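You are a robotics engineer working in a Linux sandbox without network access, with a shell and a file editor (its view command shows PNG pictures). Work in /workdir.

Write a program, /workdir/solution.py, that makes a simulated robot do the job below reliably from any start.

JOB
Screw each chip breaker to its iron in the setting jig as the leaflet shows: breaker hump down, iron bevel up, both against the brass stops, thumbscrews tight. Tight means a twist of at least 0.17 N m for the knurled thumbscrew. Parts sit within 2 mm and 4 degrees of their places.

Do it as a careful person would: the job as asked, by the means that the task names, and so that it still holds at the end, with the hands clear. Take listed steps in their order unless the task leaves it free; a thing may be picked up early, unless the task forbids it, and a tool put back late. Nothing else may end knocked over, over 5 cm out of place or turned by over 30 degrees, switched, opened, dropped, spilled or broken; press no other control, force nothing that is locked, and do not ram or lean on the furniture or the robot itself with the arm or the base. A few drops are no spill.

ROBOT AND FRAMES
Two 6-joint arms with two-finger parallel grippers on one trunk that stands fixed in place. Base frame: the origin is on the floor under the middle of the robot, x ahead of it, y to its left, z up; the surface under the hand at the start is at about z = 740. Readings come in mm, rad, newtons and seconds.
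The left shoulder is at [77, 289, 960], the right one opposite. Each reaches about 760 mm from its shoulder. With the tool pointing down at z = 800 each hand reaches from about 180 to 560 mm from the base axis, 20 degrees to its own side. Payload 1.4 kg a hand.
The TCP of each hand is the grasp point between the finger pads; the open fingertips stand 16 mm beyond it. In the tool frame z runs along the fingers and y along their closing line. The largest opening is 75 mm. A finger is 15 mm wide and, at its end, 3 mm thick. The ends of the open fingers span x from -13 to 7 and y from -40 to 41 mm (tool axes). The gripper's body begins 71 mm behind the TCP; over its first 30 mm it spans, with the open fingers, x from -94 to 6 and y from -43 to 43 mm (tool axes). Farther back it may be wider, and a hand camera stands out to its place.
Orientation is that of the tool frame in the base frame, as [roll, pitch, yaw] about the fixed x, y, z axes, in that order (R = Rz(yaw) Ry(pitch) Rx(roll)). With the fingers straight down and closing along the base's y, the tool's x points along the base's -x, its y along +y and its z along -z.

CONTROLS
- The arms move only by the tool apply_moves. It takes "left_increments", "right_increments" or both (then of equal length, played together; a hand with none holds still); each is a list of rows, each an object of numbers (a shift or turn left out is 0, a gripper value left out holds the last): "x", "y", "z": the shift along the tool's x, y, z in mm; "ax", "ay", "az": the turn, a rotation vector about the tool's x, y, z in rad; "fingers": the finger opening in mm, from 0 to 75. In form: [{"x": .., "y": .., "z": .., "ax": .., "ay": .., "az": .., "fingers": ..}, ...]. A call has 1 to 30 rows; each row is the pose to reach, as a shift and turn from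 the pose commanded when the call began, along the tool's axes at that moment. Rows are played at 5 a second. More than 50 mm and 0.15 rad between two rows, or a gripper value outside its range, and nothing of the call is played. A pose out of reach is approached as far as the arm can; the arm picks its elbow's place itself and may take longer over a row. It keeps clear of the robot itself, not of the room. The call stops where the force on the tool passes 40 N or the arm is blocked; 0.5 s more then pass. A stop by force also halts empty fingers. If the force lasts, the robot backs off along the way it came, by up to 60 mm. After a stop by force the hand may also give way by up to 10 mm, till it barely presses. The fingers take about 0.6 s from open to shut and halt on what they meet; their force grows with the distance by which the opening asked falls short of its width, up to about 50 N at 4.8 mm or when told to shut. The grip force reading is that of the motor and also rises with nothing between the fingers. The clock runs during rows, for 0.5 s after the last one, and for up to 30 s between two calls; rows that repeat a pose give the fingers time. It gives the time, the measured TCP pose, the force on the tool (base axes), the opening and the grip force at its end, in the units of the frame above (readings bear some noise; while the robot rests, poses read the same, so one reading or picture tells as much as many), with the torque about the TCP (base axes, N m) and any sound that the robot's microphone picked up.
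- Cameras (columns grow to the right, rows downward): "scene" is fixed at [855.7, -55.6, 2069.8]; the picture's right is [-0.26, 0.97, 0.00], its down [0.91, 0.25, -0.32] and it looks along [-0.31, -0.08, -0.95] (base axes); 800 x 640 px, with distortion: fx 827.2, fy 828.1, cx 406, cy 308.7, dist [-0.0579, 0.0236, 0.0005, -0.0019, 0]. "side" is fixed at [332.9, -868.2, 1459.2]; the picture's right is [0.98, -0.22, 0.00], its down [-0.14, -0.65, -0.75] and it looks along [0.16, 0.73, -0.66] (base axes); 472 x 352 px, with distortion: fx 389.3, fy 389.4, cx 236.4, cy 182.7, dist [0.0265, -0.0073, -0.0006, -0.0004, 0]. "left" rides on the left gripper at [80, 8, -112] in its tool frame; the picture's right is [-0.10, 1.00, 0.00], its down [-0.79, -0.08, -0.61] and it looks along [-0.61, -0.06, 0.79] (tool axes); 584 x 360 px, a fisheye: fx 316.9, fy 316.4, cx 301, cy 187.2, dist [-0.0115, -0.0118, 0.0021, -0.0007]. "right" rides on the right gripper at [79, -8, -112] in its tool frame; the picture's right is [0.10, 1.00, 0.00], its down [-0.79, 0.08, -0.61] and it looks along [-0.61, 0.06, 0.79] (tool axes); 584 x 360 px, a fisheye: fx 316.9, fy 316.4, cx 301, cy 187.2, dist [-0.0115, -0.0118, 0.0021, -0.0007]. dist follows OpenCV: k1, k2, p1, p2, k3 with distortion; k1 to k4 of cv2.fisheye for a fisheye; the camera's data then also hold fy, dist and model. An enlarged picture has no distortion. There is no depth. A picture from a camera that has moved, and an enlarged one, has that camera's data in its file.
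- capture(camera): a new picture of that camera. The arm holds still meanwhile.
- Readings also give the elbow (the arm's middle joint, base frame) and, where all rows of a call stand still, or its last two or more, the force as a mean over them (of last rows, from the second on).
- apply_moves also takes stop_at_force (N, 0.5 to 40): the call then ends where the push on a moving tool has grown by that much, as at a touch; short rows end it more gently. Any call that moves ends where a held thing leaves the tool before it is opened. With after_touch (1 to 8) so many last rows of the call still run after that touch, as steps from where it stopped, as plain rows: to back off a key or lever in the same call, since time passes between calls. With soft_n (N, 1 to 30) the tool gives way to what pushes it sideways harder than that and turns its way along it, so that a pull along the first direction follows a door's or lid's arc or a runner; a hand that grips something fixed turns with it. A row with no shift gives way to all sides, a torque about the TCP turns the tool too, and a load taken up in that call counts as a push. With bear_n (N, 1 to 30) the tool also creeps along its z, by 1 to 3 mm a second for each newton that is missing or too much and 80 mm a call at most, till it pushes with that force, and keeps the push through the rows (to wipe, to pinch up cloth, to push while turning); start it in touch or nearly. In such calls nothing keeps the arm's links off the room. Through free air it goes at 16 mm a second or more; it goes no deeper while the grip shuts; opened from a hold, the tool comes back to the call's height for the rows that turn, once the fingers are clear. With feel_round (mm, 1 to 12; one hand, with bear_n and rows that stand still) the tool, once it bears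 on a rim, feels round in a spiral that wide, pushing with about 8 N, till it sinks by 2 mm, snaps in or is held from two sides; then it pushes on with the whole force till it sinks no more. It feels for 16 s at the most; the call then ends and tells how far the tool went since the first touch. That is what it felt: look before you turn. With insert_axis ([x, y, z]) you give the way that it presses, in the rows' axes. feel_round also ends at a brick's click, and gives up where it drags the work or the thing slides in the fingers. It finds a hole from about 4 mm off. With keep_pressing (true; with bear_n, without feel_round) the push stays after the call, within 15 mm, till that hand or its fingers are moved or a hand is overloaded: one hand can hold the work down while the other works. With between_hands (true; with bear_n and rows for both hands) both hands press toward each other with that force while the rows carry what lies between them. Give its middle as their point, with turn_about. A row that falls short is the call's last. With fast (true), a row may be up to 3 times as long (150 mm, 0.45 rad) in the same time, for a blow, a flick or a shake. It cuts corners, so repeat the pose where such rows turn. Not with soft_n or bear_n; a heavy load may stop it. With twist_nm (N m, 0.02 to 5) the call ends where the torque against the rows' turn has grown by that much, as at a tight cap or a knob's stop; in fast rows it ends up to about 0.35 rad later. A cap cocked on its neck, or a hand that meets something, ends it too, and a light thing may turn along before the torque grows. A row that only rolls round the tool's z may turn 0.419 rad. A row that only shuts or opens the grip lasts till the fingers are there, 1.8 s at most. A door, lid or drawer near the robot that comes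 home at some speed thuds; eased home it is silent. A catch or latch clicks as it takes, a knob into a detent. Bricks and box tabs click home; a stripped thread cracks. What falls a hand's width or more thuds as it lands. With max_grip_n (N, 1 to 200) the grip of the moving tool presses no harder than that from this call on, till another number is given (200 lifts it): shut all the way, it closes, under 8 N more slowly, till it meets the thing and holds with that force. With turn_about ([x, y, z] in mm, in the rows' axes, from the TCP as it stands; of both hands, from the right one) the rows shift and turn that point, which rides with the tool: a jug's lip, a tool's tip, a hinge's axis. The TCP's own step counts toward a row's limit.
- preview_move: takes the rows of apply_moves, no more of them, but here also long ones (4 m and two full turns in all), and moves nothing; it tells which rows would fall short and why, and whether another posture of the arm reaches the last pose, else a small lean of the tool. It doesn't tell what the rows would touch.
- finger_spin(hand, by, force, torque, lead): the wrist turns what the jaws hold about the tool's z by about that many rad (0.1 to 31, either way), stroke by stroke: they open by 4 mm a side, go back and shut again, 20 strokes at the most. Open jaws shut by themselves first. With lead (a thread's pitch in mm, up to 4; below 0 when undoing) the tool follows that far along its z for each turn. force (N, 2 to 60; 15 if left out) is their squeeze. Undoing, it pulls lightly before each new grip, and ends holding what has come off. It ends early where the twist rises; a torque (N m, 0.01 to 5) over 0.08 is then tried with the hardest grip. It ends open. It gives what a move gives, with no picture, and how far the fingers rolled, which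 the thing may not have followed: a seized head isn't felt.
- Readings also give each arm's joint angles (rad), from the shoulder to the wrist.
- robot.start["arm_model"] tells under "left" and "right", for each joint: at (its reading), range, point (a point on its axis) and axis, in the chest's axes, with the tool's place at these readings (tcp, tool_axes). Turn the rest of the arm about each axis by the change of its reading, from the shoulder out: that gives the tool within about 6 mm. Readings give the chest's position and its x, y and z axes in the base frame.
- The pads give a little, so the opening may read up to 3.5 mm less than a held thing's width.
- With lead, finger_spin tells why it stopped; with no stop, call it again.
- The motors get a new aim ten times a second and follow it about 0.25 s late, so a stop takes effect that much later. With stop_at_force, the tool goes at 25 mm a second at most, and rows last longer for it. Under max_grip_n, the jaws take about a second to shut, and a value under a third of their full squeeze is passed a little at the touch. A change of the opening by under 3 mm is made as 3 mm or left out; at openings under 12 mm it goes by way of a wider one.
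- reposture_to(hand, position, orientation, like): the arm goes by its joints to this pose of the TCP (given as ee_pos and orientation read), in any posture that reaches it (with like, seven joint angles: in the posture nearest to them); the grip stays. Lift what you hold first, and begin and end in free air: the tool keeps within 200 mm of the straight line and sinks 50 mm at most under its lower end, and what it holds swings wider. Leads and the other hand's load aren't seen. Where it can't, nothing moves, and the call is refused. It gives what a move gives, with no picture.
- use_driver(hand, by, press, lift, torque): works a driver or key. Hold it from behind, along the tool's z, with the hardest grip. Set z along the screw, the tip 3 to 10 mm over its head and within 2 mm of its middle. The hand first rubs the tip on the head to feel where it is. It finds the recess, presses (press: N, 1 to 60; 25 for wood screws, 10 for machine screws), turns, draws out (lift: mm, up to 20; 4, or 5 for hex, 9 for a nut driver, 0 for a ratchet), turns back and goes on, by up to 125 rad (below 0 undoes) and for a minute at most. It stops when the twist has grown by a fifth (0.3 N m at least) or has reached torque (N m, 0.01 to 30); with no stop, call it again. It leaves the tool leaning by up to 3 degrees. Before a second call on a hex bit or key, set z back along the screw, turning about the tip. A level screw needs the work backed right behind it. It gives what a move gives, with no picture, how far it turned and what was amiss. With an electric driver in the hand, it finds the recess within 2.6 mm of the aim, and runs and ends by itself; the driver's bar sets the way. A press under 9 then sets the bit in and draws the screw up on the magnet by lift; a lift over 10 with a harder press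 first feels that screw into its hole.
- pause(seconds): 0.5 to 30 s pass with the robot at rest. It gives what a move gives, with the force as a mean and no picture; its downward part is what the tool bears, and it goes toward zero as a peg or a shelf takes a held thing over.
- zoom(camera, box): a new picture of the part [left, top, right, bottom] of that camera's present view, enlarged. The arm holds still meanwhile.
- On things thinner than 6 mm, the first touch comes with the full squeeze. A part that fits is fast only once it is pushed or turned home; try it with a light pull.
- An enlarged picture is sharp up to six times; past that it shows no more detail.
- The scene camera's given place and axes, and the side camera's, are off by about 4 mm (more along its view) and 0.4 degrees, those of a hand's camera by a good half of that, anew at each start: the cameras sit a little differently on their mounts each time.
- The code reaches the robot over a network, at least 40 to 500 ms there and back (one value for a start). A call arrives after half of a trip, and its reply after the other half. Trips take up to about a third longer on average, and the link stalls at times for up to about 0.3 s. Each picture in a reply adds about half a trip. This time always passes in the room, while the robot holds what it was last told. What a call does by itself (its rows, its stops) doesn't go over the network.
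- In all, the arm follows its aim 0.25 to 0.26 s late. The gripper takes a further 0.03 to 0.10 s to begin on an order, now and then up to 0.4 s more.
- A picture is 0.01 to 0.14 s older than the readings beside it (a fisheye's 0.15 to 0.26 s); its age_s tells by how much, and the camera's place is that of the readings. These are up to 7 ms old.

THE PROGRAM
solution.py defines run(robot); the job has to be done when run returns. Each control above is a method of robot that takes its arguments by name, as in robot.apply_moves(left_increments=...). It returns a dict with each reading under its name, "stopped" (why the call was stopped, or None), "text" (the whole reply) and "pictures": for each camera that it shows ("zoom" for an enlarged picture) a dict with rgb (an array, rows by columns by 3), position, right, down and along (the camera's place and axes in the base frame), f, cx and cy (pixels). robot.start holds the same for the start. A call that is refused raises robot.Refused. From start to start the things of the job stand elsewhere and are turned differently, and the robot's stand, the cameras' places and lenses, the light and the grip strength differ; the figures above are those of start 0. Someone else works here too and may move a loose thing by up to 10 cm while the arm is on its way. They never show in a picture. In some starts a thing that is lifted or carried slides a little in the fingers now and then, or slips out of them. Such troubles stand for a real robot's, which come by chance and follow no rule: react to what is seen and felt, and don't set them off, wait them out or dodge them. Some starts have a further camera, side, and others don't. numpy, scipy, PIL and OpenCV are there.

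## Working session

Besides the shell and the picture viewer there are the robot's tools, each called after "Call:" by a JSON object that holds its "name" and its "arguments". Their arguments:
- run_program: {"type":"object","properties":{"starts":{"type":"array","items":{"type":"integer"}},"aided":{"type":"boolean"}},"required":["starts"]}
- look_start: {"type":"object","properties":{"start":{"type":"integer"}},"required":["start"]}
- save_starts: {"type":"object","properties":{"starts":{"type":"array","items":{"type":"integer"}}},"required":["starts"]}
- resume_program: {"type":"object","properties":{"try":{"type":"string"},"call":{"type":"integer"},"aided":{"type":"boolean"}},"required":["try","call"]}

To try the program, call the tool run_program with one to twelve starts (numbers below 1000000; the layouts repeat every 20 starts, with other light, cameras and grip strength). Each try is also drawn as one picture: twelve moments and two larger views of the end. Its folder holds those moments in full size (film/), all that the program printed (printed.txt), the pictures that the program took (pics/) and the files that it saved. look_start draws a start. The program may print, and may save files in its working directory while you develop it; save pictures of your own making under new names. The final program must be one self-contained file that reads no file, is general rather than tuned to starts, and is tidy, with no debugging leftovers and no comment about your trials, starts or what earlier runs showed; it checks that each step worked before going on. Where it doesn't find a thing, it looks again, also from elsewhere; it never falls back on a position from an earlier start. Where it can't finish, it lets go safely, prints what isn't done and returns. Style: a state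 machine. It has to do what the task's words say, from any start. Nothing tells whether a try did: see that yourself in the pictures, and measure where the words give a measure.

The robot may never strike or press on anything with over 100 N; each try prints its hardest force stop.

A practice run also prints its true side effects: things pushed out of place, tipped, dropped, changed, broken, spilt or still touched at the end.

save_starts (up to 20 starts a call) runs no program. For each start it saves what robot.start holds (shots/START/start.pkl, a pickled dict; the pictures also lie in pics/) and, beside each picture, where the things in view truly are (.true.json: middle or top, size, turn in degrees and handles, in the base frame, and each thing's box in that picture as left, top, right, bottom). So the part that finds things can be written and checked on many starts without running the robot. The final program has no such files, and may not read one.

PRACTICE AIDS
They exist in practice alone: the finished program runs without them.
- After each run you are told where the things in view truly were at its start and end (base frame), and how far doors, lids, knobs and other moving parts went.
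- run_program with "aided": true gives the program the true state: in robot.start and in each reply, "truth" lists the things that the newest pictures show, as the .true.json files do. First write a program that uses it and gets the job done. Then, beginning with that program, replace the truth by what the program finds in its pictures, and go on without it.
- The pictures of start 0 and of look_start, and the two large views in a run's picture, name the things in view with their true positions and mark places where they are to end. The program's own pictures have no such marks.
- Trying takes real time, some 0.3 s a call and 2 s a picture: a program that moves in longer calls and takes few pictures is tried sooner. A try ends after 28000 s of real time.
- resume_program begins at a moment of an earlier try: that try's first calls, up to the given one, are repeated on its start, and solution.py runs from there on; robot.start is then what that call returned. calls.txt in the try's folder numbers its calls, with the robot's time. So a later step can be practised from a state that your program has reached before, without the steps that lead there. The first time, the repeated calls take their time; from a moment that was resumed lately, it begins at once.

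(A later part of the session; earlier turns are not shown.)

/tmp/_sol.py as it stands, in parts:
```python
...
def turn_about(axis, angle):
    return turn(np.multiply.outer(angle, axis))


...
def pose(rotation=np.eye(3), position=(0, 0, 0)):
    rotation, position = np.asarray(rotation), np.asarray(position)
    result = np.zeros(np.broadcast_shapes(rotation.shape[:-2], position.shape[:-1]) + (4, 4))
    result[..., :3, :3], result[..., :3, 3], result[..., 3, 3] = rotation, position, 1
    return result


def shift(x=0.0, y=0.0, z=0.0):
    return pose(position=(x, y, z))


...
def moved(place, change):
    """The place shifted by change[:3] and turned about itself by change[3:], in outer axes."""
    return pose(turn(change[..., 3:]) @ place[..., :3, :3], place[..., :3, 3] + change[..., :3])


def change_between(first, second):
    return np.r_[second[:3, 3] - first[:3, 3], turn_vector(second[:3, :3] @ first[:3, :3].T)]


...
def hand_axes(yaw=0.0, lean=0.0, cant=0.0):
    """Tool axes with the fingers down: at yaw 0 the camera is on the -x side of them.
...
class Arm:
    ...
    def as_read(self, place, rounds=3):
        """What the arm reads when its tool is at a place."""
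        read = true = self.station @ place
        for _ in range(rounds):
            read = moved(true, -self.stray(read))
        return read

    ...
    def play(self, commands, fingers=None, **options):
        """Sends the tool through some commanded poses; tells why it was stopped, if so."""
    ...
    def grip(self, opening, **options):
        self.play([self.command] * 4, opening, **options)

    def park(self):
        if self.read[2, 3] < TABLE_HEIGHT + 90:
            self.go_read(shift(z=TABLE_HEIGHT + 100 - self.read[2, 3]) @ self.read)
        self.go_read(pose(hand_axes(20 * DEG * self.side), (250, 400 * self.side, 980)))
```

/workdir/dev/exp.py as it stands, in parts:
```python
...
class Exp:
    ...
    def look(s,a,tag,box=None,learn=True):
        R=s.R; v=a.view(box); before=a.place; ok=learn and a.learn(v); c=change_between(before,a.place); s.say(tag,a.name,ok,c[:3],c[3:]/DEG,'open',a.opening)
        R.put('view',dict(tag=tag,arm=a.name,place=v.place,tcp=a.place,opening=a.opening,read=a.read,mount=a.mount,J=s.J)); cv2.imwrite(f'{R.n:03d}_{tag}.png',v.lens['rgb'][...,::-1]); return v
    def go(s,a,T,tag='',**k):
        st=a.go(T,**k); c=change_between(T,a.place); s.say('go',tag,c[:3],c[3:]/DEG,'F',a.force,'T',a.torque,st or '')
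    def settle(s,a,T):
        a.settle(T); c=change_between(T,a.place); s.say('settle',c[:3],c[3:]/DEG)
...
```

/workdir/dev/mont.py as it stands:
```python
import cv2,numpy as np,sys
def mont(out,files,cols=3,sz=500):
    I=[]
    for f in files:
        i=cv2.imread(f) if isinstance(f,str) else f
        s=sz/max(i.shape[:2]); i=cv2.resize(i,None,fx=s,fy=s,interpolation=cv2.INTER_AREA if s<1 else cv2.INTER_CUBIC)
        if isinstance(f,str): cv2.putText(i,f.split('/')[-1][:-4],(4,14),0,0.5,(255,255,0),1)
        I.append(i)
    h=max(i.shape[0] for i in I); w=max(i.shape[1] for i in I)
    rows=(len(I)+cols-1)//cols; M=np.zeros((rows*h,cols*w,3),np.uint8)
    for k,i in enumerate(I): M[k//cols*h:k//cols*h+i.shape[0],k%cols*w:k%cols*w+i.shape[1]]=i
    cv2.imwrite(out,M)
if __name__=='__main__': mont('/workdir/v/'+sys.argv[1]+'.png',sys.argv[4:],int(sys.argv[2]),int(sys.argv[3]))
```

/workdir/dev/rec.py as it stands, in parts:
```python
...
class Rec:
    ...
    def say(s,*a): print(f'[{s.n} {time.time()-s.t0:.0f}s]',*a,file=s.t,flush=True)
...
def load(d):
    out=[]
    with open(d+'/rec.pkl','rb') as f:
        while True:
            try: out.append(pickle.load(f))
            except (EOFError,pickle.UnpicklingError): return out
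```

View /workdir/v/a.png

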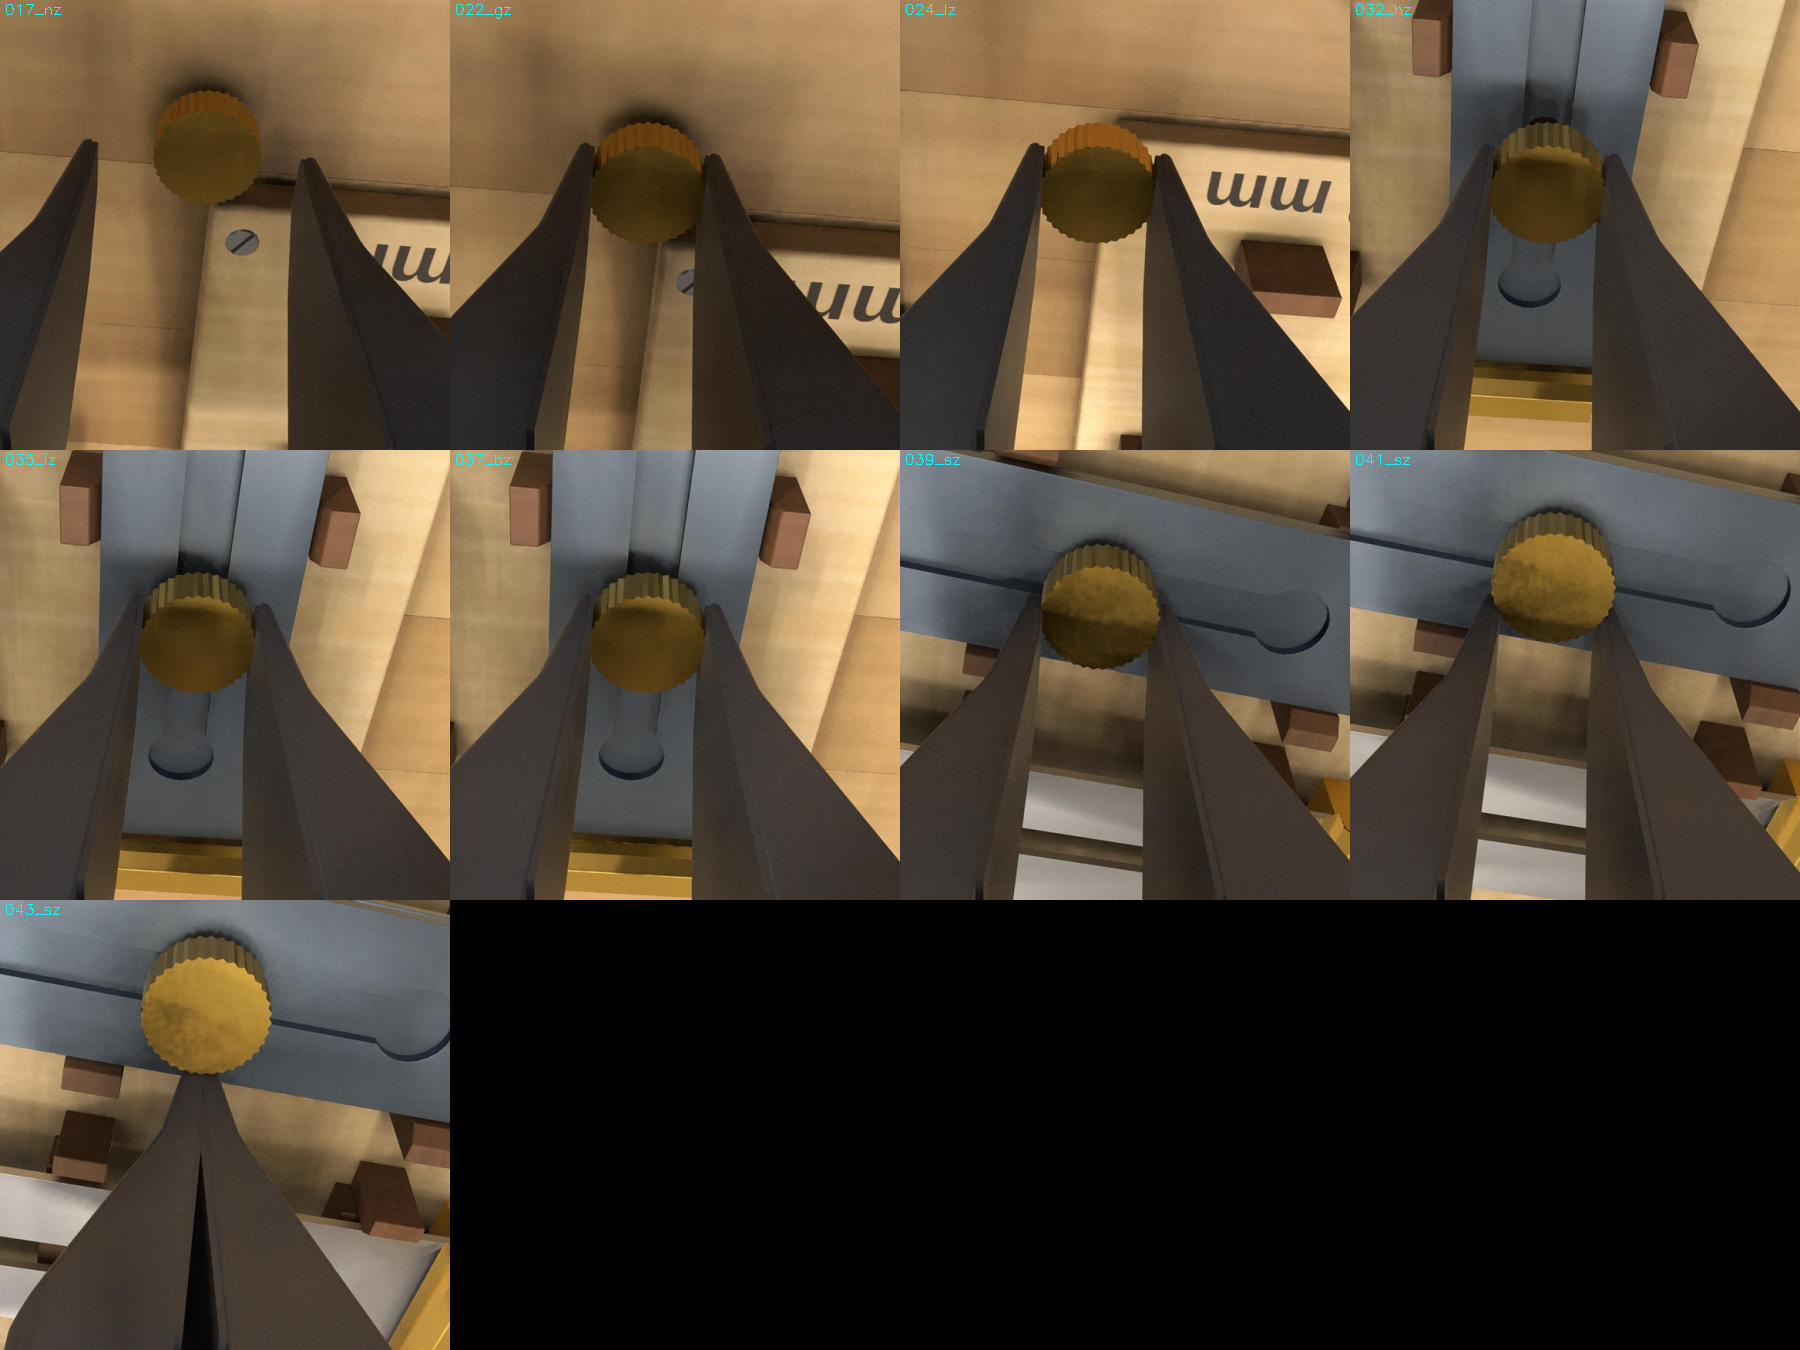

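```bash
cd /workdir/runs/009_start3; grep '^\[' log.txt | cut -c1-170 | head -36; python3 - <<'EOF'
import sys; sys.path.insert(0,'/workdir/dev')
from rec import load
for n,k,d in load('.'):
    if k=='call' and (d[0]=='finger_spin' or 'bear_n' in d[1]):
        r=d[2]; print(n,[l for l in r['text'].split('\n') if not l.startswith(('left','chest'))],[ (t['centre'],t['yaw'],t['tilt'],t['foot_top_z']) for t in r['truth'] if 'thumb' in t['name'] and t['centre'][0]>380])
EOF
```

```text
[3 3s] [468.47 -73.52 740.  ] 1200 0.6292606187729418
[4 4s] go  [-1.23 -0.57  0.8 ] [-0.13  0.19  0.11] F [-0.6 -0.5  0.7] T [-0.02  0.04 -0.02] 
[5 6s] cal right True [-8.24  8.88 -0.03] [ 0.28 -1.53 -0.38] open 75.1
[6 7s] go  [-1.81  0.68  0.04] [0.27 0.04 0.25] F [ 0.5 -0.1  0.7] T [0.   0.01 0.03] 
[7 8s] cal right True [ 0.03 -0.47 -0.66] [-0.52 -0.02  0.09] open 75.1
[8 10s] go  [ 0.9  -0.29 -1.77] [-0.    0.   -0.25] F [-0.5 -1.5  0.3] T [ 0.   -0.06  0.02] 
[9 11s] cal right True [-0.68 -2.64  1.09] [ 0.12  0.04 -0.03] open 75.1
[10 13s] go  [0.8  0.42 1.53] [-0.12 -0.    0.06] F [ 1.   0.5 -0.7] T [ 0.02 -0.04  0.03] 
[11 14s] over right True [0.89 0.24 0.45] [ 0.22 -0.07  0.13] open 40.0
[12 14s] go  [-0.36 -0.19  1.68] [ 0.1  -0.17  0.06] F [-0.8  0.1  0.6] T [-0.03  0.02 -0.01] 
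[13 15s] near right True [ 0.04 -0.3  -0.7 ] [ 0.15  0.13 -0.  ] open 40.0
[16 17s] settle [ 0.3   0.34 -0.43] [-0.15  0.01 -0.23]
[17 18s] nz right False [0. 0. 0.] [0. 0. 0.] open 40.0
[18 19s] go  [-0.78 -0.77 -0.33] [0.1  0.11 0.17] F [0.8 0.6 0.9] T [ 0.    0.04 -0.01] 
[19 20s] settle [-0.08 -0.27 -0.12] [0.1  0.12 0.17]
[20 21s] down right True [ 0.32 -0.44 -0.18] [0.26 0.21 0.09] open 40.0
[21 22s] 21.8 19.6
[22 23s] gz right False [0. 0. 0.] [0. 0. 0.] open 21.8
[23 25s] go  [ 0.49 -0.3  -0.09] [-0.04  0.05  0.22] F [ 0.3  0.4 -1.3] T [ 0.02 -0.01  0.02] 
[24 26s] lz right False [0. 0. 0.] [0. 0. 0.] open 21.8
[25 28s] go  [-1.79 -0.01  1.55] [ 0.15 -0.12  0.02] F [-3.5 -3.3 -0.4] T [0.05 0.   0.02] 
[26 29s] hov right True [ 0.31 -2.09 -3.08] [-0.45  0.01 -0.09] open 21.8
[27 30s] go  [-0.18  0.36 -0.88] [-0.41  0.07 -0.07] F [1.8 1.8 0.1] T [-0.02  0.03  0.01] 
[28 31s] hov right True [-0.27 -0.51 -0.24] [-0.07  0.05 -0.04] open 21.8
[31 34s] settle [0.76 0.75 0.9 ] [ 0.11  0.06 -0.22]
[32 35s] hz right False [0. 0. 0.] [0. 0. 0.] open 21.8
[33 36s] go  [ 0.87  0.04 -0.08] [ 0.11 -0.27  0.07] F [ 2.7  2.5 -0.6] T [-0.07  0.07  0.  ] 
[34 38s] in right True [-0.51  0.99 -0.17] [ 0.1  -0.03  0.12] open 21.8
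[35 39s] iz right False [0. 0. 0.] [0. 0. 0.] open 21.8
[35 39s] STATE
[35 39s] z [-77.64  81.02  52.25]
[36 41s] time_s: 274.2
[36 41s] z [-78.14  81.62  51.35]
[37 42s] bz right False [0. 0. 0.] [0. 0. 0.] open 21.8
[38 56s] STOPPED finger_spin the arm has no room for the strokes
[38 56s] time_s: 300.6
36 ['time_s: 274.2', 'right_ee_pos: [398.9, -0.2, 793.6]', 'right_orientation: [3.137, -0.019, -3.128]', 'right_force: [5.2, 4.0, 4.8]', 'right_mean force: [3.37, 2.34, 4.59]', 'right_wrist_torque: [-0.03, -0.05, -0.02]', 'right_grip_width: 21.8', 'right_gripper_force: 19.3', 'right_joint angles: [0.66, 1.025, 0.0, 1.045, 1.084, 1.555, 0.646]', 'right_elbow: [253.9, -150.1, 1096.9]', "right joints allow a turn about the tool's z of: [1.396, -2.793]"] [([400.0, 0.0, 774.0], 5.0, 0, [766.0, 783.0])]
38 ['time_s: 300.6', 'right_ee_pos: [401.8, -6.4, 793.4]', 'right_orientation: [-3.112, -0.021, 1.7]', 'right_force: [-3.2, -1.1, 0.0]', 'right_wrist_torque: [0.01, -0.02, 0.01]', 'right_grip_width: 22.0', 'right_gripper_force: 10.3', 'right_joint angles: [0.611, 0.785, 0.0, 1.494, 0.878, 1.538, 2.053]', 'right_elbow: [229.0, -181.1, 1147.0]', 'fingers rolled: 1.1', 'strokes: 4', 'stopped: the arm has no room for the strokes'] [([400.0, -1.0, 774.0], -55.0, 0, [766.0, 783.0])]
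40 ['time_s: 324.9', 'right_ee_pos: [402.2, -12.5, 792.6]', 'right_orientation: [-3.108, -0.017, 1.689]', 'right_force: [0.8, 0.2, -0.2]', 'right_wrist_torque: [-0.03, 0.02, 0.0]', 'right_grip_width: 19.4', 'right_gripper_force: 11.1', 'right_joint angles: [0.599, 0.778, 0.0, 1.51, 0.874, 1.539, 2.051]', 'right_elbow: [230.3, -183.9, 1147.9]', 'fingers rolled: 0.052', 'strokes: 3', 'stopped: the arm has no room for the strokes'] [([400.0, 0.0, 774.0], -54.0, 0, [766.0, 783.0])]
42 ['time_s: 341.3', 'right_ee_pos: [401.3, -16.6, 788.5]', 'right_orientation: [-3.107, -0.009, 1.686]', 'right_force: [1.1, 0.5, -0.1]', 'right_mean force: [0.57, 0.17, 0.09]', 'right_wrist_torque: [-0.01, 0.0, -0.05]', 'right_grip_width: 0.0', 'right_gripper_force: 29.7', 'right_joint angles: [0.595, 0.78, 0.0, 1.524, 0.866, 1.546, 2.049]', 'right_elbow: [230.0, -185.0, 1148.1]', 'fingers rolled: 0.0', 'strokes: 0', 'stopped: the grip shut on nothing'] [([400.0, 1.0, 774.0], -53.0, 0, [766.0, 783.0])]
```

```bash
cat > /workdir/solution.py <<'EOF'
import sys; sys.path.insert(0,'/workdir/dev')
from exp import *
def run(robot):
    E=Exp(robot,'009_start3',3); R=E.R; a=E.arms['right']; ZB=[220,110,400,250]
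    def tr(): return [(t['centre'],t['yaw'],t['tilt'],t['foot_top_z']) for t in R.truth if 'thumb' in t['name'] and t['centre'][0]>380]
    def G(yaw,z,lean=20): return pose(turn_about(Z,yaw*DEG),(-75,80,z))@pose(hand_axes(0,lean*DEG))@shift(x=1,z=-14)
    a.grip(36); z=37.5
    for i in range(14):
        E.go(a,G(100,z),'back',fingers=36)
        if i%3==0: E.look(a,'b'); E.settle(a,G(100,z))
        a.grip(0,max_grip_n=20)
        goal=a.as_read(G(-30,z-.5)); path=np.array([a.as_read(G(y,z-.5)) for y in np.linspace(100,-30,19)[1:]])
        lag=change_between(a.read,a.command); cmds=list(moved(path,lag))
        s=a.play(cmds+cmds[-1:]*2,twist_nm=.4); c=change_between(G(-30,z),a.place)
        E.say('STROKE',i,s,c[:3],c[3:]/DEG,'F',a.force,'T',a.torque,'open',a.opening,tr())
        E.look(a,'sz',ZB,False)
        a.grip(36); t=tr()
        if t: z=t[0][3][1]-740-5.5
    E.go(a,shift(z=40)@a.place); E.look(a,'after'); a.park()
EOF
```

```text
(no output)
```

Call:
{"name": "resume_program", "arguments": {"try": "009_start3", "call": 165, "aided": true}}

```text
start 3: the program crashed; ended at 274 s after 0 calls; force stops 0; side effects: cb screw2 is still touched; picture: runs/010_start3/film.png
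truly, at the start (base frame, mm): narrow chip breaker middle [360.0, 160.0, 756.0], turned -90.0 degrees; narrow plane iron middle [450.0, -350.0, 757.0], turned -90.0 degrees; medium chip breaker middle [450.0, 160.0, 756.0], turned -90.0 degrees; medium plane iron middle [270.0, -350.0, 757.0], turned -90.0 degrees; wide chip breaker middle [270.0, 160.0, 756.0], turned -90.0 degrees; wide plane iron middle [359.0, -349.0, 757.0], turned -91.0 degrees; knurled thumbscrew middle [212.0, 70.0, 749.0], turned 26.0 degrees; knurled thumbscrew middle [246.0, -97.0, 748.0], turned -14.0 degrees; knurled thumbscrew middle [240.0, -223.0, 749.0], turned 4.0 degrees; knurled handle bolt middle [460.0, 365.0, 812.0], turned -90.0 degrees; plane knob middle [360.0, 370.0, 774.0], turned -90.0 degrees; plane handle middle [360.0, 456.0, 805.0], turned -90.0 degrees; plane frog middle [245.0, 432.0, 752.0], turned -90.0 degrees; chip breaker leaflet middle [654.0, -131.0, 873.0], turned -107.0 degrees
truly, at the end (base frame, mm): narrow chip breaker middle [416.0, 0.0, 764.0], turned -180.0 degrees; narrow plane iron middle [396.0, 0.0, 768.0], turned 180.0 degrees; medium chip breaker middle [450.0, 160.0, 756.0], turned -90.0 degrees; medium plane iron middle [390.0, -80.0, 768.0], turned -180.0 degrees; wide chip breaker middle [270.0, 160.0, 756.0], turned -90.0 degrees; wide plane iron middle [359.0, -349.0, 757.0], turned -91.0 degrees; knurled thumbscrew middle [212.0, 70.0, 749.0], turned 26.0 degrees; knurled thumbscrew middle [246.0, -97.0, 748.0], turned -14.0 degrees; knurled thumbscrew middle [400.0, 0.0, 774.0], turned 5.0 degrees; plane handle middle [360.0, 456.0, 805.0], turned -90.0 degrees; plane frog middle [245.0, 432.0, 752.0], turned -90.0 degrees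; plane knob middle [360.0, 370.0, 774.0], turned -90.0 degrees; knurled handle bolt middle [460.0, 365.0, 812.0], turned -90.0 degrees; chip breaker leaflet middle [654.0, -131.0, 873.0], turned -107.0 degrees; steel knob ring middle [235.0, 560.0, 744.0], turned -90.0 degrees; grey plane body middle [360.0, 690.0, 776.0], turned -90.0 degrees
Traceback (most recent call last):
  File "solution.py", line 4, in run
    E=Exp(robot,'009_start3',3); R=E.R; a=E.arms['right']; ZB=[220,110,400,250]
  File "/workdir/dev/exp.py", line 7, in __init__
    L=load('/workdir/runs/'+old); R.start=L[0][2]; s.arms={n:Arm(R,n) for n in('left','right')}
                                                             ~~~^^^^^
  File "/tmp/_sol.py", line 547, in __init__
    self.lens = start["pictures"][name]
                ~~~~~~~~~~~~~~~~~^^^^^^
KeyError: 'left'
```

```bash
cd /workdir/dev; sed -i 's/R.start=L\[0\]\[2\]; s.arms/R.start=shot(s0); s.arms/' exp.py
```

```text
(no output)
```

Call:
{"name": "resume_program", "arguments": {"try": "009_start3", "call": 165, "aided": true}}

```text
start 3: the program ran to its end; ended at 538 s after 93 calls; force stops 0; side effects: none; picture: runs/011_start3/film.png
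truly, at the start (base frame, mm): narrow chip breaker middle [360.0, 160.0, 756.0], turned -90.0 degrees; narrow plane iron middle [450.0, -350.0, 757.0], turned -90.0 degrees; medium chip breaker middle [450.0, 160.0, 756.0], turned -90.0 degrees; medium plane iron middle [270.0, -350.0, 757.0], turned -90.0 degrees; wide chip breaker middle [270.0, 160.0, 756.0], turned -90.0 degrees; wide plane iron middle [359.0, -349.0, 757.0], turned -91.0 degrees; knurled thumbscrew middle [212.0, 70.0, 749.0], turned 26.0 degrees; knurled thumbscrew middle [246.0, -97.0, 748.0], turned -14.0 degrees; knurled thumbscrew middle [240.0, -223.0, 749.0], turned 4.0 degrees; knurled handle bolt middle [460.0, 365.0, 812.0], turned -90.0 degrees; plane knob middle [360.0, 370.0, 774.0], turned -90.0 degrees; plane handle middle [360.0, 456.0, 805.0], turned -90.0 degrees; plane frog middle [245.0, 432.0, 752.0], turned -90.0 degrees; chip breaker leaflet middle [654.0, -131.0, 873.0], turned -107.0 degrees
truly, at the end (base frame, mm): narrow chip breaker middle [416.0, 0.0, 764.0], turned 180.0 degrees; narrow plane iron middle [396.0, 0.0, 768.0], turned 180.0 degrees; medium chip breaker middle [450.0, 160.0, 756.0], turned -90.0 degrees; medium plane iron middle [390.0, -80.0, 768.0], turned -180.0 degrees; wide chip breaker middle [270.0, 160.0, 756.0], turned -90.0 degrees; wide plane iron middle [359.0, -349.0, 757.0], turned -91.0 degrees; knurled thumbscrew middle [212.0, 70.0, 749.0], turned 26.0 degrees; knurled thumbscrew middle [246.0, -97.0, 748.0], turned -14.0 degrees; knurled thumbscrew middle [400.0, 0.0, 771.0], turned -62.0 degrees; plane handle middle [360.0, 456.0, 805.0], turned -90.0 degrees; plane frog middle [245.0, 432.0, 752.0], turned -90.0 degrees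; plane knob middle [360.0, 370.0, 774.0], turned -90.0 degrees; knurled handle bolt middle [460.0, 365.0, 812.0], turned -90.0 degrees; steel knob ring middle [235.0, 560.0, 744.0], turned -90.0 degrees; grey plane body middle [360.0, 690.0, 776.0], turned -90.0 degrees; end rail middle [430.0, -695.0, 749.0], turned 1.0 degrees
```

```bash
cd /workdir/runs/011_start3; grep -E 'STROKE|STOP|TEXT' log.txt | cut -c1-260; python3 ../../dev/mont.py a 4 330 $(ls *sz.png | sed -n '1p;3p;5p;7p;9p;11p;13p;14p')
```

```text
[8 14s] STROKE 0 None [1.23 1.52 0.04] [ 0.7  -0.29  0.35] F [-2.7 -2.1  0.2] T [0.06 0.03 0.04] open 21.8 [([400.0, 0.0, 774.0], -125.0, 0, [766.0, 783.0])]
[13 25s] STROKE 1 None [ 0.52  1.94 -0.09] [ 0.33 -0.28  0.46] F [-1.9 -3.   0.4] T [0.09 0.04 0.04] open 21.2 [([400.0, 0.0, 774.0], 106.0, 0, [765.0, 782.0])]
[18 36s] STROKE 2 None [ 0.83  1.22 -0.55] [ 0.7  -0.29  0.46] F [-1.6 -2.   0.1] T [0.09 0.06 0.  ] open 21.8 [([399.0, -1.0, 774.0], -24.0, 0, [765.0, 783.0])]
[27 50s] STROKE 3 None [0.75 2.09 0.38] [ 0.68 -0.28  0.36] F [-2.7 -2.1  0.5] T [0.07 0.04 0.01] open 21.8 [([400.0, 0.0, 773.0], -153.0, 1, [764.0, 782.0])]
[32 62s] STROKE 4 None [ 1.27  1.27 -0.25] [0.79 0.25 0.31] F [-2.2 -3.   0.6] T [ 0.06 -0.05  0.05] open 21.5 [([400.0, 0.0, 773.0], 77.0, 0, [764.0, 782.0])]
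[37 73s] STROKE 5 None [ 1.07  1.59 -0.23] [ 0.57 -0.28  0.1 ] F [1.6 2.2 0.9] T [-0.01  0.03  0.  ] open 21.8 [([400.0, 0.0, 772.0], -52.0, 0, [764.0, 781.0])]
[45 87s] STROKE 6 None [1.52 1.7  0.04] [ 0.21 -0.14  0.37] F [-2.3 -3.4  0.8] T [0.1  0.02 0.02] open 21.8 [([400.0, 0.0, 772.0], 179.0, 0, [763.0, 781.0])]
[50 100s] STROKE 7 None [ 1.51  1.69 -0.22] [ 0.54 -0.33  0.45] F [1.1 2.3 1.6] T [-0.05  0.16  0.04] open 21.5 [([400.0, 0.0, 772.0], 49.0, 0, [763.0, 780.0])]
[55 113s] STROKE 8 None [ 2.77  0.77 -0.43] [ 0.11 -0.62  1.11] F [-2.5 -3.9  2.6] T [0.01 0.12 0.17] open 21.2 [([400.0, 0.0, 771.0], -15.0, 0, [763.0, 780.0])]
[64 131s] STROKE 9 None [3.9  0.39 0.12] [-0.17 -1.05  0.92] F [-1.2 -2.   0.1] T [-0.03  0.06  0.14] open 21.5 [([400.0, 0.0, 771.0], -16.0, 0, [763.0, 780.0])]
[69 145s] STROKE 10 None [1.8  1.5  0.09] [-0.03 -0.35  1.2 ] F [ 0.2 -3.   0.2] T [0.03 0.   0.16] open 21.8 [([400.0, 0.0, 771.0], -54.0, 0, [763.0, 780.0])]
[74 159s] STROKE 11 None [1.89 1.19 0.33] [ 0.36 -0.3   1.37] F [-2.2 -2.8 -0.1] T [0.05 0.04 0.16] open 21.8 [([400.0, 0.0, 771.0], -53.0, 0, [763.0, 780.0])]
[82 175s] STROKE 12 None [ 1.09  0.95 -0.2 ] [0.32 0.31 1.07] F [-2.  -2.3  1.4] T [0.05 0.07 0.12] open 21.8 [([400.0, 0.0, 771.0], -62.0, 0, [763.0, 780.0])]
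[87 187s] STROKE 13 None [ 1.16  0.94 -0.09] [0.37 0.21 1.56] F [-1.8 -2.6  1.5] T [ 0.05 -0.03  0.22] open 21.8 [([400.0, 0.0, 771.0], -62.0, 0, [763.0, 780.0])]
```

View /workdir/v/a.png

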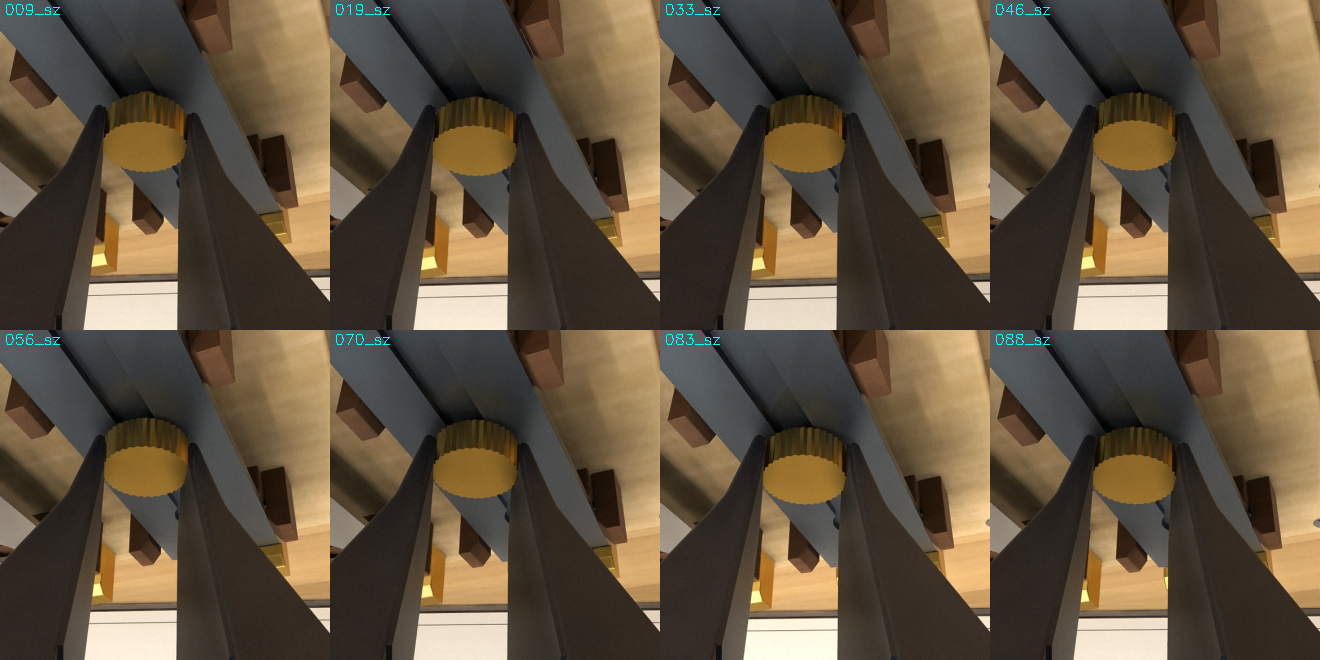

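```bash
tail -8 /workdir/runs/011_start3/calls.txt | tr '\n' ';'; cat > /workdir/solution.py <<'EOF'
import sys; sys.path.insert(0,'/workdir/dev')
from exp import *
def run(robot):
    E=Exp(robot,'009_start3',3); R=E.R; a=E.arms['right']; ZB=[220,110,400,250]
    def tr(): return [(t['centre'],t['yaw'],t['tilt']) for t in R.truth if 'thumb' in t['name'] and t['centre'][0]>380]
    def G(yaw,z,lean=20): return pose(turn_about(Z,yaw*DEG),(-75,80,z))@pose(hand_axes(0,lean*DEG))@shift(x=1,z=-14)
    a.grip(36); z=34.5
    for i,(grip,tw,n) in enumerate(((45,.25,1),(45,.25,1),(45,.35,1),(45,3,6),(200,3,6),(200,3,6))):
        E.go(a,G(100,z),'back',fingers=36)
        if i%3==0: E.look(a,'b'); E.settle(a,G(100,z))
        a.grip(0,max_grip_n=grip); lag=change_between(a.read,a.command)
        for ys in np.split(np.linspace(100,-30,19)[1:],n):
            cmds=list(moved(np.array([a.as_read(G(y,z-.5)) for y in ys]),lag))
            s=a.play(cmds+cmds[-1:]*2,twist_nm=tw); c=change_between(G(ys[-1],z),a.place)
            E.say('STROKE',i,s,c[:3],c[3:]/DEG,'F',a.force,'T',a.torque,'open',a.opening,R.last['right_gripper_force'],tr())
        E.look(a,'sz',ZB,False)
        a.grip(36)
    E.go(a,shift(z=40)@a.place); E.look(a,'after'); a.park()
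EOF
```

```text
251 519.7 s apply_moves;252 526.6 s apply_moves;253 527.0 s zoom;254 529.0 s apply_moves;255 530.7 s apply_moves;256 531.1 s capture;257 533.1 s apply_moves;258 538.0 s apply_moves;
```

Call:
{"name": "resume_program", "arguments": {"try": "011_start3", "call": 254, "aided": true}}

```text
start 3: the program ran to its end; ended at 634 s after 56 calls; force stops 0; side effects: none; picture: runs/012_start3/film.png
truly, at the start (base frame, mm): narrow chip breaker middle [360.0, 160.0, 756.0], turned -90.0 degrees; narrow plane iron middle [450.0, -350.0, 757.0], turned -90.0 degrees; medium chip breaker middle [450.0, 160.0, 756.0], turned -90.0 degrees; medium plane iron middle [270.0, -350.0, 757.0], turned -90.0 degrees; wide chip breaker middle [270.0, 160.0, 756.0], turned -90.0 degrees; wide plane iron middle [359.0, -349.0, 757.0], turned -91.0 degrees; knurled thumbscrew middle [212.0, 70.0, 749.0], turned 26.0 degrees; knurled thumbscrew middle [246.0, -97.0, 748.0], turned -14.0 degrees; knurled thumbscrew middle [240.0, -223.0, 749.0], turned 4.0 degrees; knurled handle bolt middle [460.0, 365.0, 812.0], turned -90.0 degrees; plane knob middle [360.0, 370.0, 774.0], turned -90.0 degrees; plane handle middle [360.0, 456.0, 805.0], turned -90.0 degrees; plane frog middle [245.0, 432.0, 752.0], turned -90.0 degrees; chip breaker leaflet middle [654.0, -131.0, 873.0], turned -107.0 degrees
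truly, at the end (base frame, mm): narrow chip breaker middle [416.0, 0.0, 764.0], turned 180.0 degrees; narrow plane iron middle [396.0, 0.0, 768.0], turned 180.0 degrees; medium chip breaker middle [450.0, 160.0, 756.0], turned -90.0 degrees; medium plane iron middle [390.0, -80.0, 768.0], turned -180.0 degrees; wide chip breaker middle [270.0, 160.0, 756.0], turned -90.0 degrees; wide plane iron middle [359.0, -349.0, 757.0], turned -91.0 degrees; knurled thumbscrew middle [212.0, 70.0, 749.0], turned 26.0 degrees; knurled thumbscrew middle [246.0, -97.0, 748.0], turned -14.0 degrees; knurled thumbscrew middle [400.0, 0.0, 771.0], turned 160.0 degrees; plane handle middle [360.0, 456.0, 805.0], turned -90.0 degrees; plane frog middle [245.0, 432.0, 752.0], turned -90.0 degrees; plane knob middle [360.0, 370.0, 774.0], turned -90.0 degrees; knurled handle bolt middle [460.0, 365.0, 812.0], turned -90.0 degrees; steel knob ring middle [235.0, 560.0, 744.0], turned -90.0 degrees; grey plane body middle [360.0, 690.0, 776.0], turned -90.0 degrees; end rail middle [430.0, -695.0, 749.0], turned 1.0 degrees
```

```bash
cd /workdir/runs/012_start3; grep -E 'STROKE|STOP|TEXT' log.txt | cut -c1-220
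```

```text
[8 10s] STOPPED apply_moves stopped in row 2 (right hand): the torque grew by the amount asked; the commanded pose is now the measured one
[8 10s] STROKE 0 stopped in row 2 (right hand): the torque grew by the amount asked; the commanded pose is now the measured one [ 4.13 -9.08  1.01] [  0.16   0.11 127.84] F [-4.2 -2.7  0.2] T [ 0.02 -0.05 -0.19] open 21.
[13 15s] STOPPED apply_moves stopped in row 2 (right hand): the torque grew by the amount asked; the commanded pose is now the measured one
[13 15s] STROKE 1 stopped in row 2 (right hand): the torque grew by the amount asked; the commanded pose is now the measured one [ 3.94 -9.    0.12] [  0.03  -0.4  128.24] F [-3.6 -3.1 -0.6] T [ 0.    0.13 -0.24] open 21
[18 21s] STOPPED apply_moves stopped in row 2 (right hand): the torque grew by the amount asked; the commanded pose is now the measured one
[18 21s] STROKE 2 stopped in row 2 (right hand): the torque grew by the amount asked; the commanded pose is now the measured one [ 4.13 -8.69 -0.3 ] [  0.3    0.03 127.74] F [-3.2 -1.2 -0.6] T [-0.04  0.02 -0.14] open 21
[25 28s] STROKE 3 None [-0.93 -0.19 -0.41] [-0.05  0.34  2.22] F [1.6 0.1 3. ] T [-0.02  0.07  0.33] open 21.5 42.4 [([400.0, 0.0, 771.0], -61.0, 0)]
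[26 30s] STROKE 3 None [ 1.15  2.08 -0.18] [ 0.67 -0.47  3.48] F [5.5 3.1 1.5] T [-0.01  0.41  0.49] open 21.5 42.7 [([400.0, 0.0, 771.0], -62.0, 0)]
[27 32s] STROKE 3 None [ 4.32  4.9  -0.34] [ 0.92 -1.2   3.52] F [ 0.3 -1.1 -0.6] T [0.08 0.06 0.49] open 21.2 41.0 [([400.0, 0.0, 771.0], -62.0, 0)]
[28 34s] STROKE 3 None [ 2.63  1.23 -0.09] [ 0.69 -0.6   1.86] F [-1.5 -0.9  0.2] T [ 0.05 -0.1   0.25] open 21.2 41.0 [([400.0, 0.0, 771.0], -62.0, 0)]
[29 35s] STROKE 3 None [ 0.45  0.7  -0.42] [0.13 0.14 2.58] F [-3.6 -2.8  2.1] T [ 0.08 -0.07  0.29] open 21.5 43.3 [([400.0, 0.0, 771.0], -62.0, 0)]
[30 37s] STROKE 3 None [ 2.48  0.27 -0.24] [ 0.14 -0.65  2.67] F [-3.2 -3.5  0.8] T [ 0.   -0.16  0.42] open 21.5 42.4 [([400.0, 0.0, 771.0], -62.0, 0)]
[35 46s] STROKE 4 None [-0.63 -0.3  -0.4 ] [0.45 0.24 2.23] F [3.5 0.9 0.6] T [-0.06  0.06  0.36] open 21.2 52.0 [([400.0, 0.0, 771.0], -62.0, 0)]
[36 48s] STROKE 4 None [ 1.65  2.67 -0.49] [ 0.66 -0.59  3.62] F [2.8 1.8 0.7] T [0.   0.08 0.53] open 21.5 51.9 [([400.0, 0.0, 771.0], -62.0, 0)]
[37 50s] STROKE 4 None [ 2.68  3.03 -0.23] [ 0.74 -0.39  1.05] F [-0.7 -1.1 -0.3] T [ 0.08 -0.03  0.14] open 21.5 52.2 [([400.0, 0.0, 771.0], -86.0, 0)]
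[38 51s] STROKE 4 None [ 2.55  2.55 -0.09] [ 1.03 -0.58  1.18] F [-0.7 -2.3 -0.3] T [0.09 0.07 0.18] open 21.5 52.1 [([400.0, 0.0, 771.0], -108.0, 1)]
[39 53s] STROKE 4 None [ 3.29  1.51 -0.  ] [ 0.39 -0.58  1.09] F [-1.3 -2.   0. ] T [0.07 0.03 0.18] open 21.5 52.8 [([400.0, 0.0, 772.0], -130.0, 0)]
[40 55s] STROKE 4 None [ 3.27 -0.22 -0.19] [ 0.19 -0.15  1.11] F [-3.4 -4.8  0.2] T [ 0.07 -0.07  0.27] open 21.5 52.0 [([400.0, 0.0, 772.0], -152.0, 0)]
[45 64s] STROKE 5 None [-0.83  0.61 -0.51] [0.3  0.05 2.26] F [1.9 1.1 5.1] T [-0.08  0.51  0.35] open 21.2 52.2 [([400.0, 0.0, 771.0], -151.0, 0)]
[46 66s] STROKE 5 None [-0.24  0.5  -0.67] [ 0.03 -0.21  3.44] F [ 2.4  1.8 -0.4] T [0.07 0.18 0.62] open 21.5 51.8 [([400.0, 0.0, 771.0], -151.0, 0)]
[47 68s] STROKE 5 None [ 0.95  1.33 -0.55] [-0.22 -0.13  3.93] F [-2.9 -2.   0.4] T [ 0.   -0.12  0.59] open 21.2 51.5 [([399.0, 0.0, 771.0], -151.0, 0)]
[48 69s] STROKE 5 None [ 1.54  2.06 -0.44] [ 0.2  -0.2   1.72] F [-2.7 -2.4 -0.1] T [ 0.05 -0.01  0.22] open 21.2 51.8 [([399.0, 0.0, 771.0], -173.0, 0)]
[49 71s] STROKE 5 None [ 1.58  1.91 -0.62] [ 0.34 -0.11  1.63] F [-1.2 -3.2 -0.1] T [0.07 0.04 0.22] open 21.2 51.7 [([400.0, 0.0, 771.0], 166.0, 0)]
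[50 73s] STROKE 5 None [ 0.3   1.59 -0.23] [0.01 0.47 2.73] F [-0.6 -2.4  0.8] T [0.07 0.04 0.47] open 21.2 52.0 [([400.0, 0.0, 771.0], 160.0, 0)]
```

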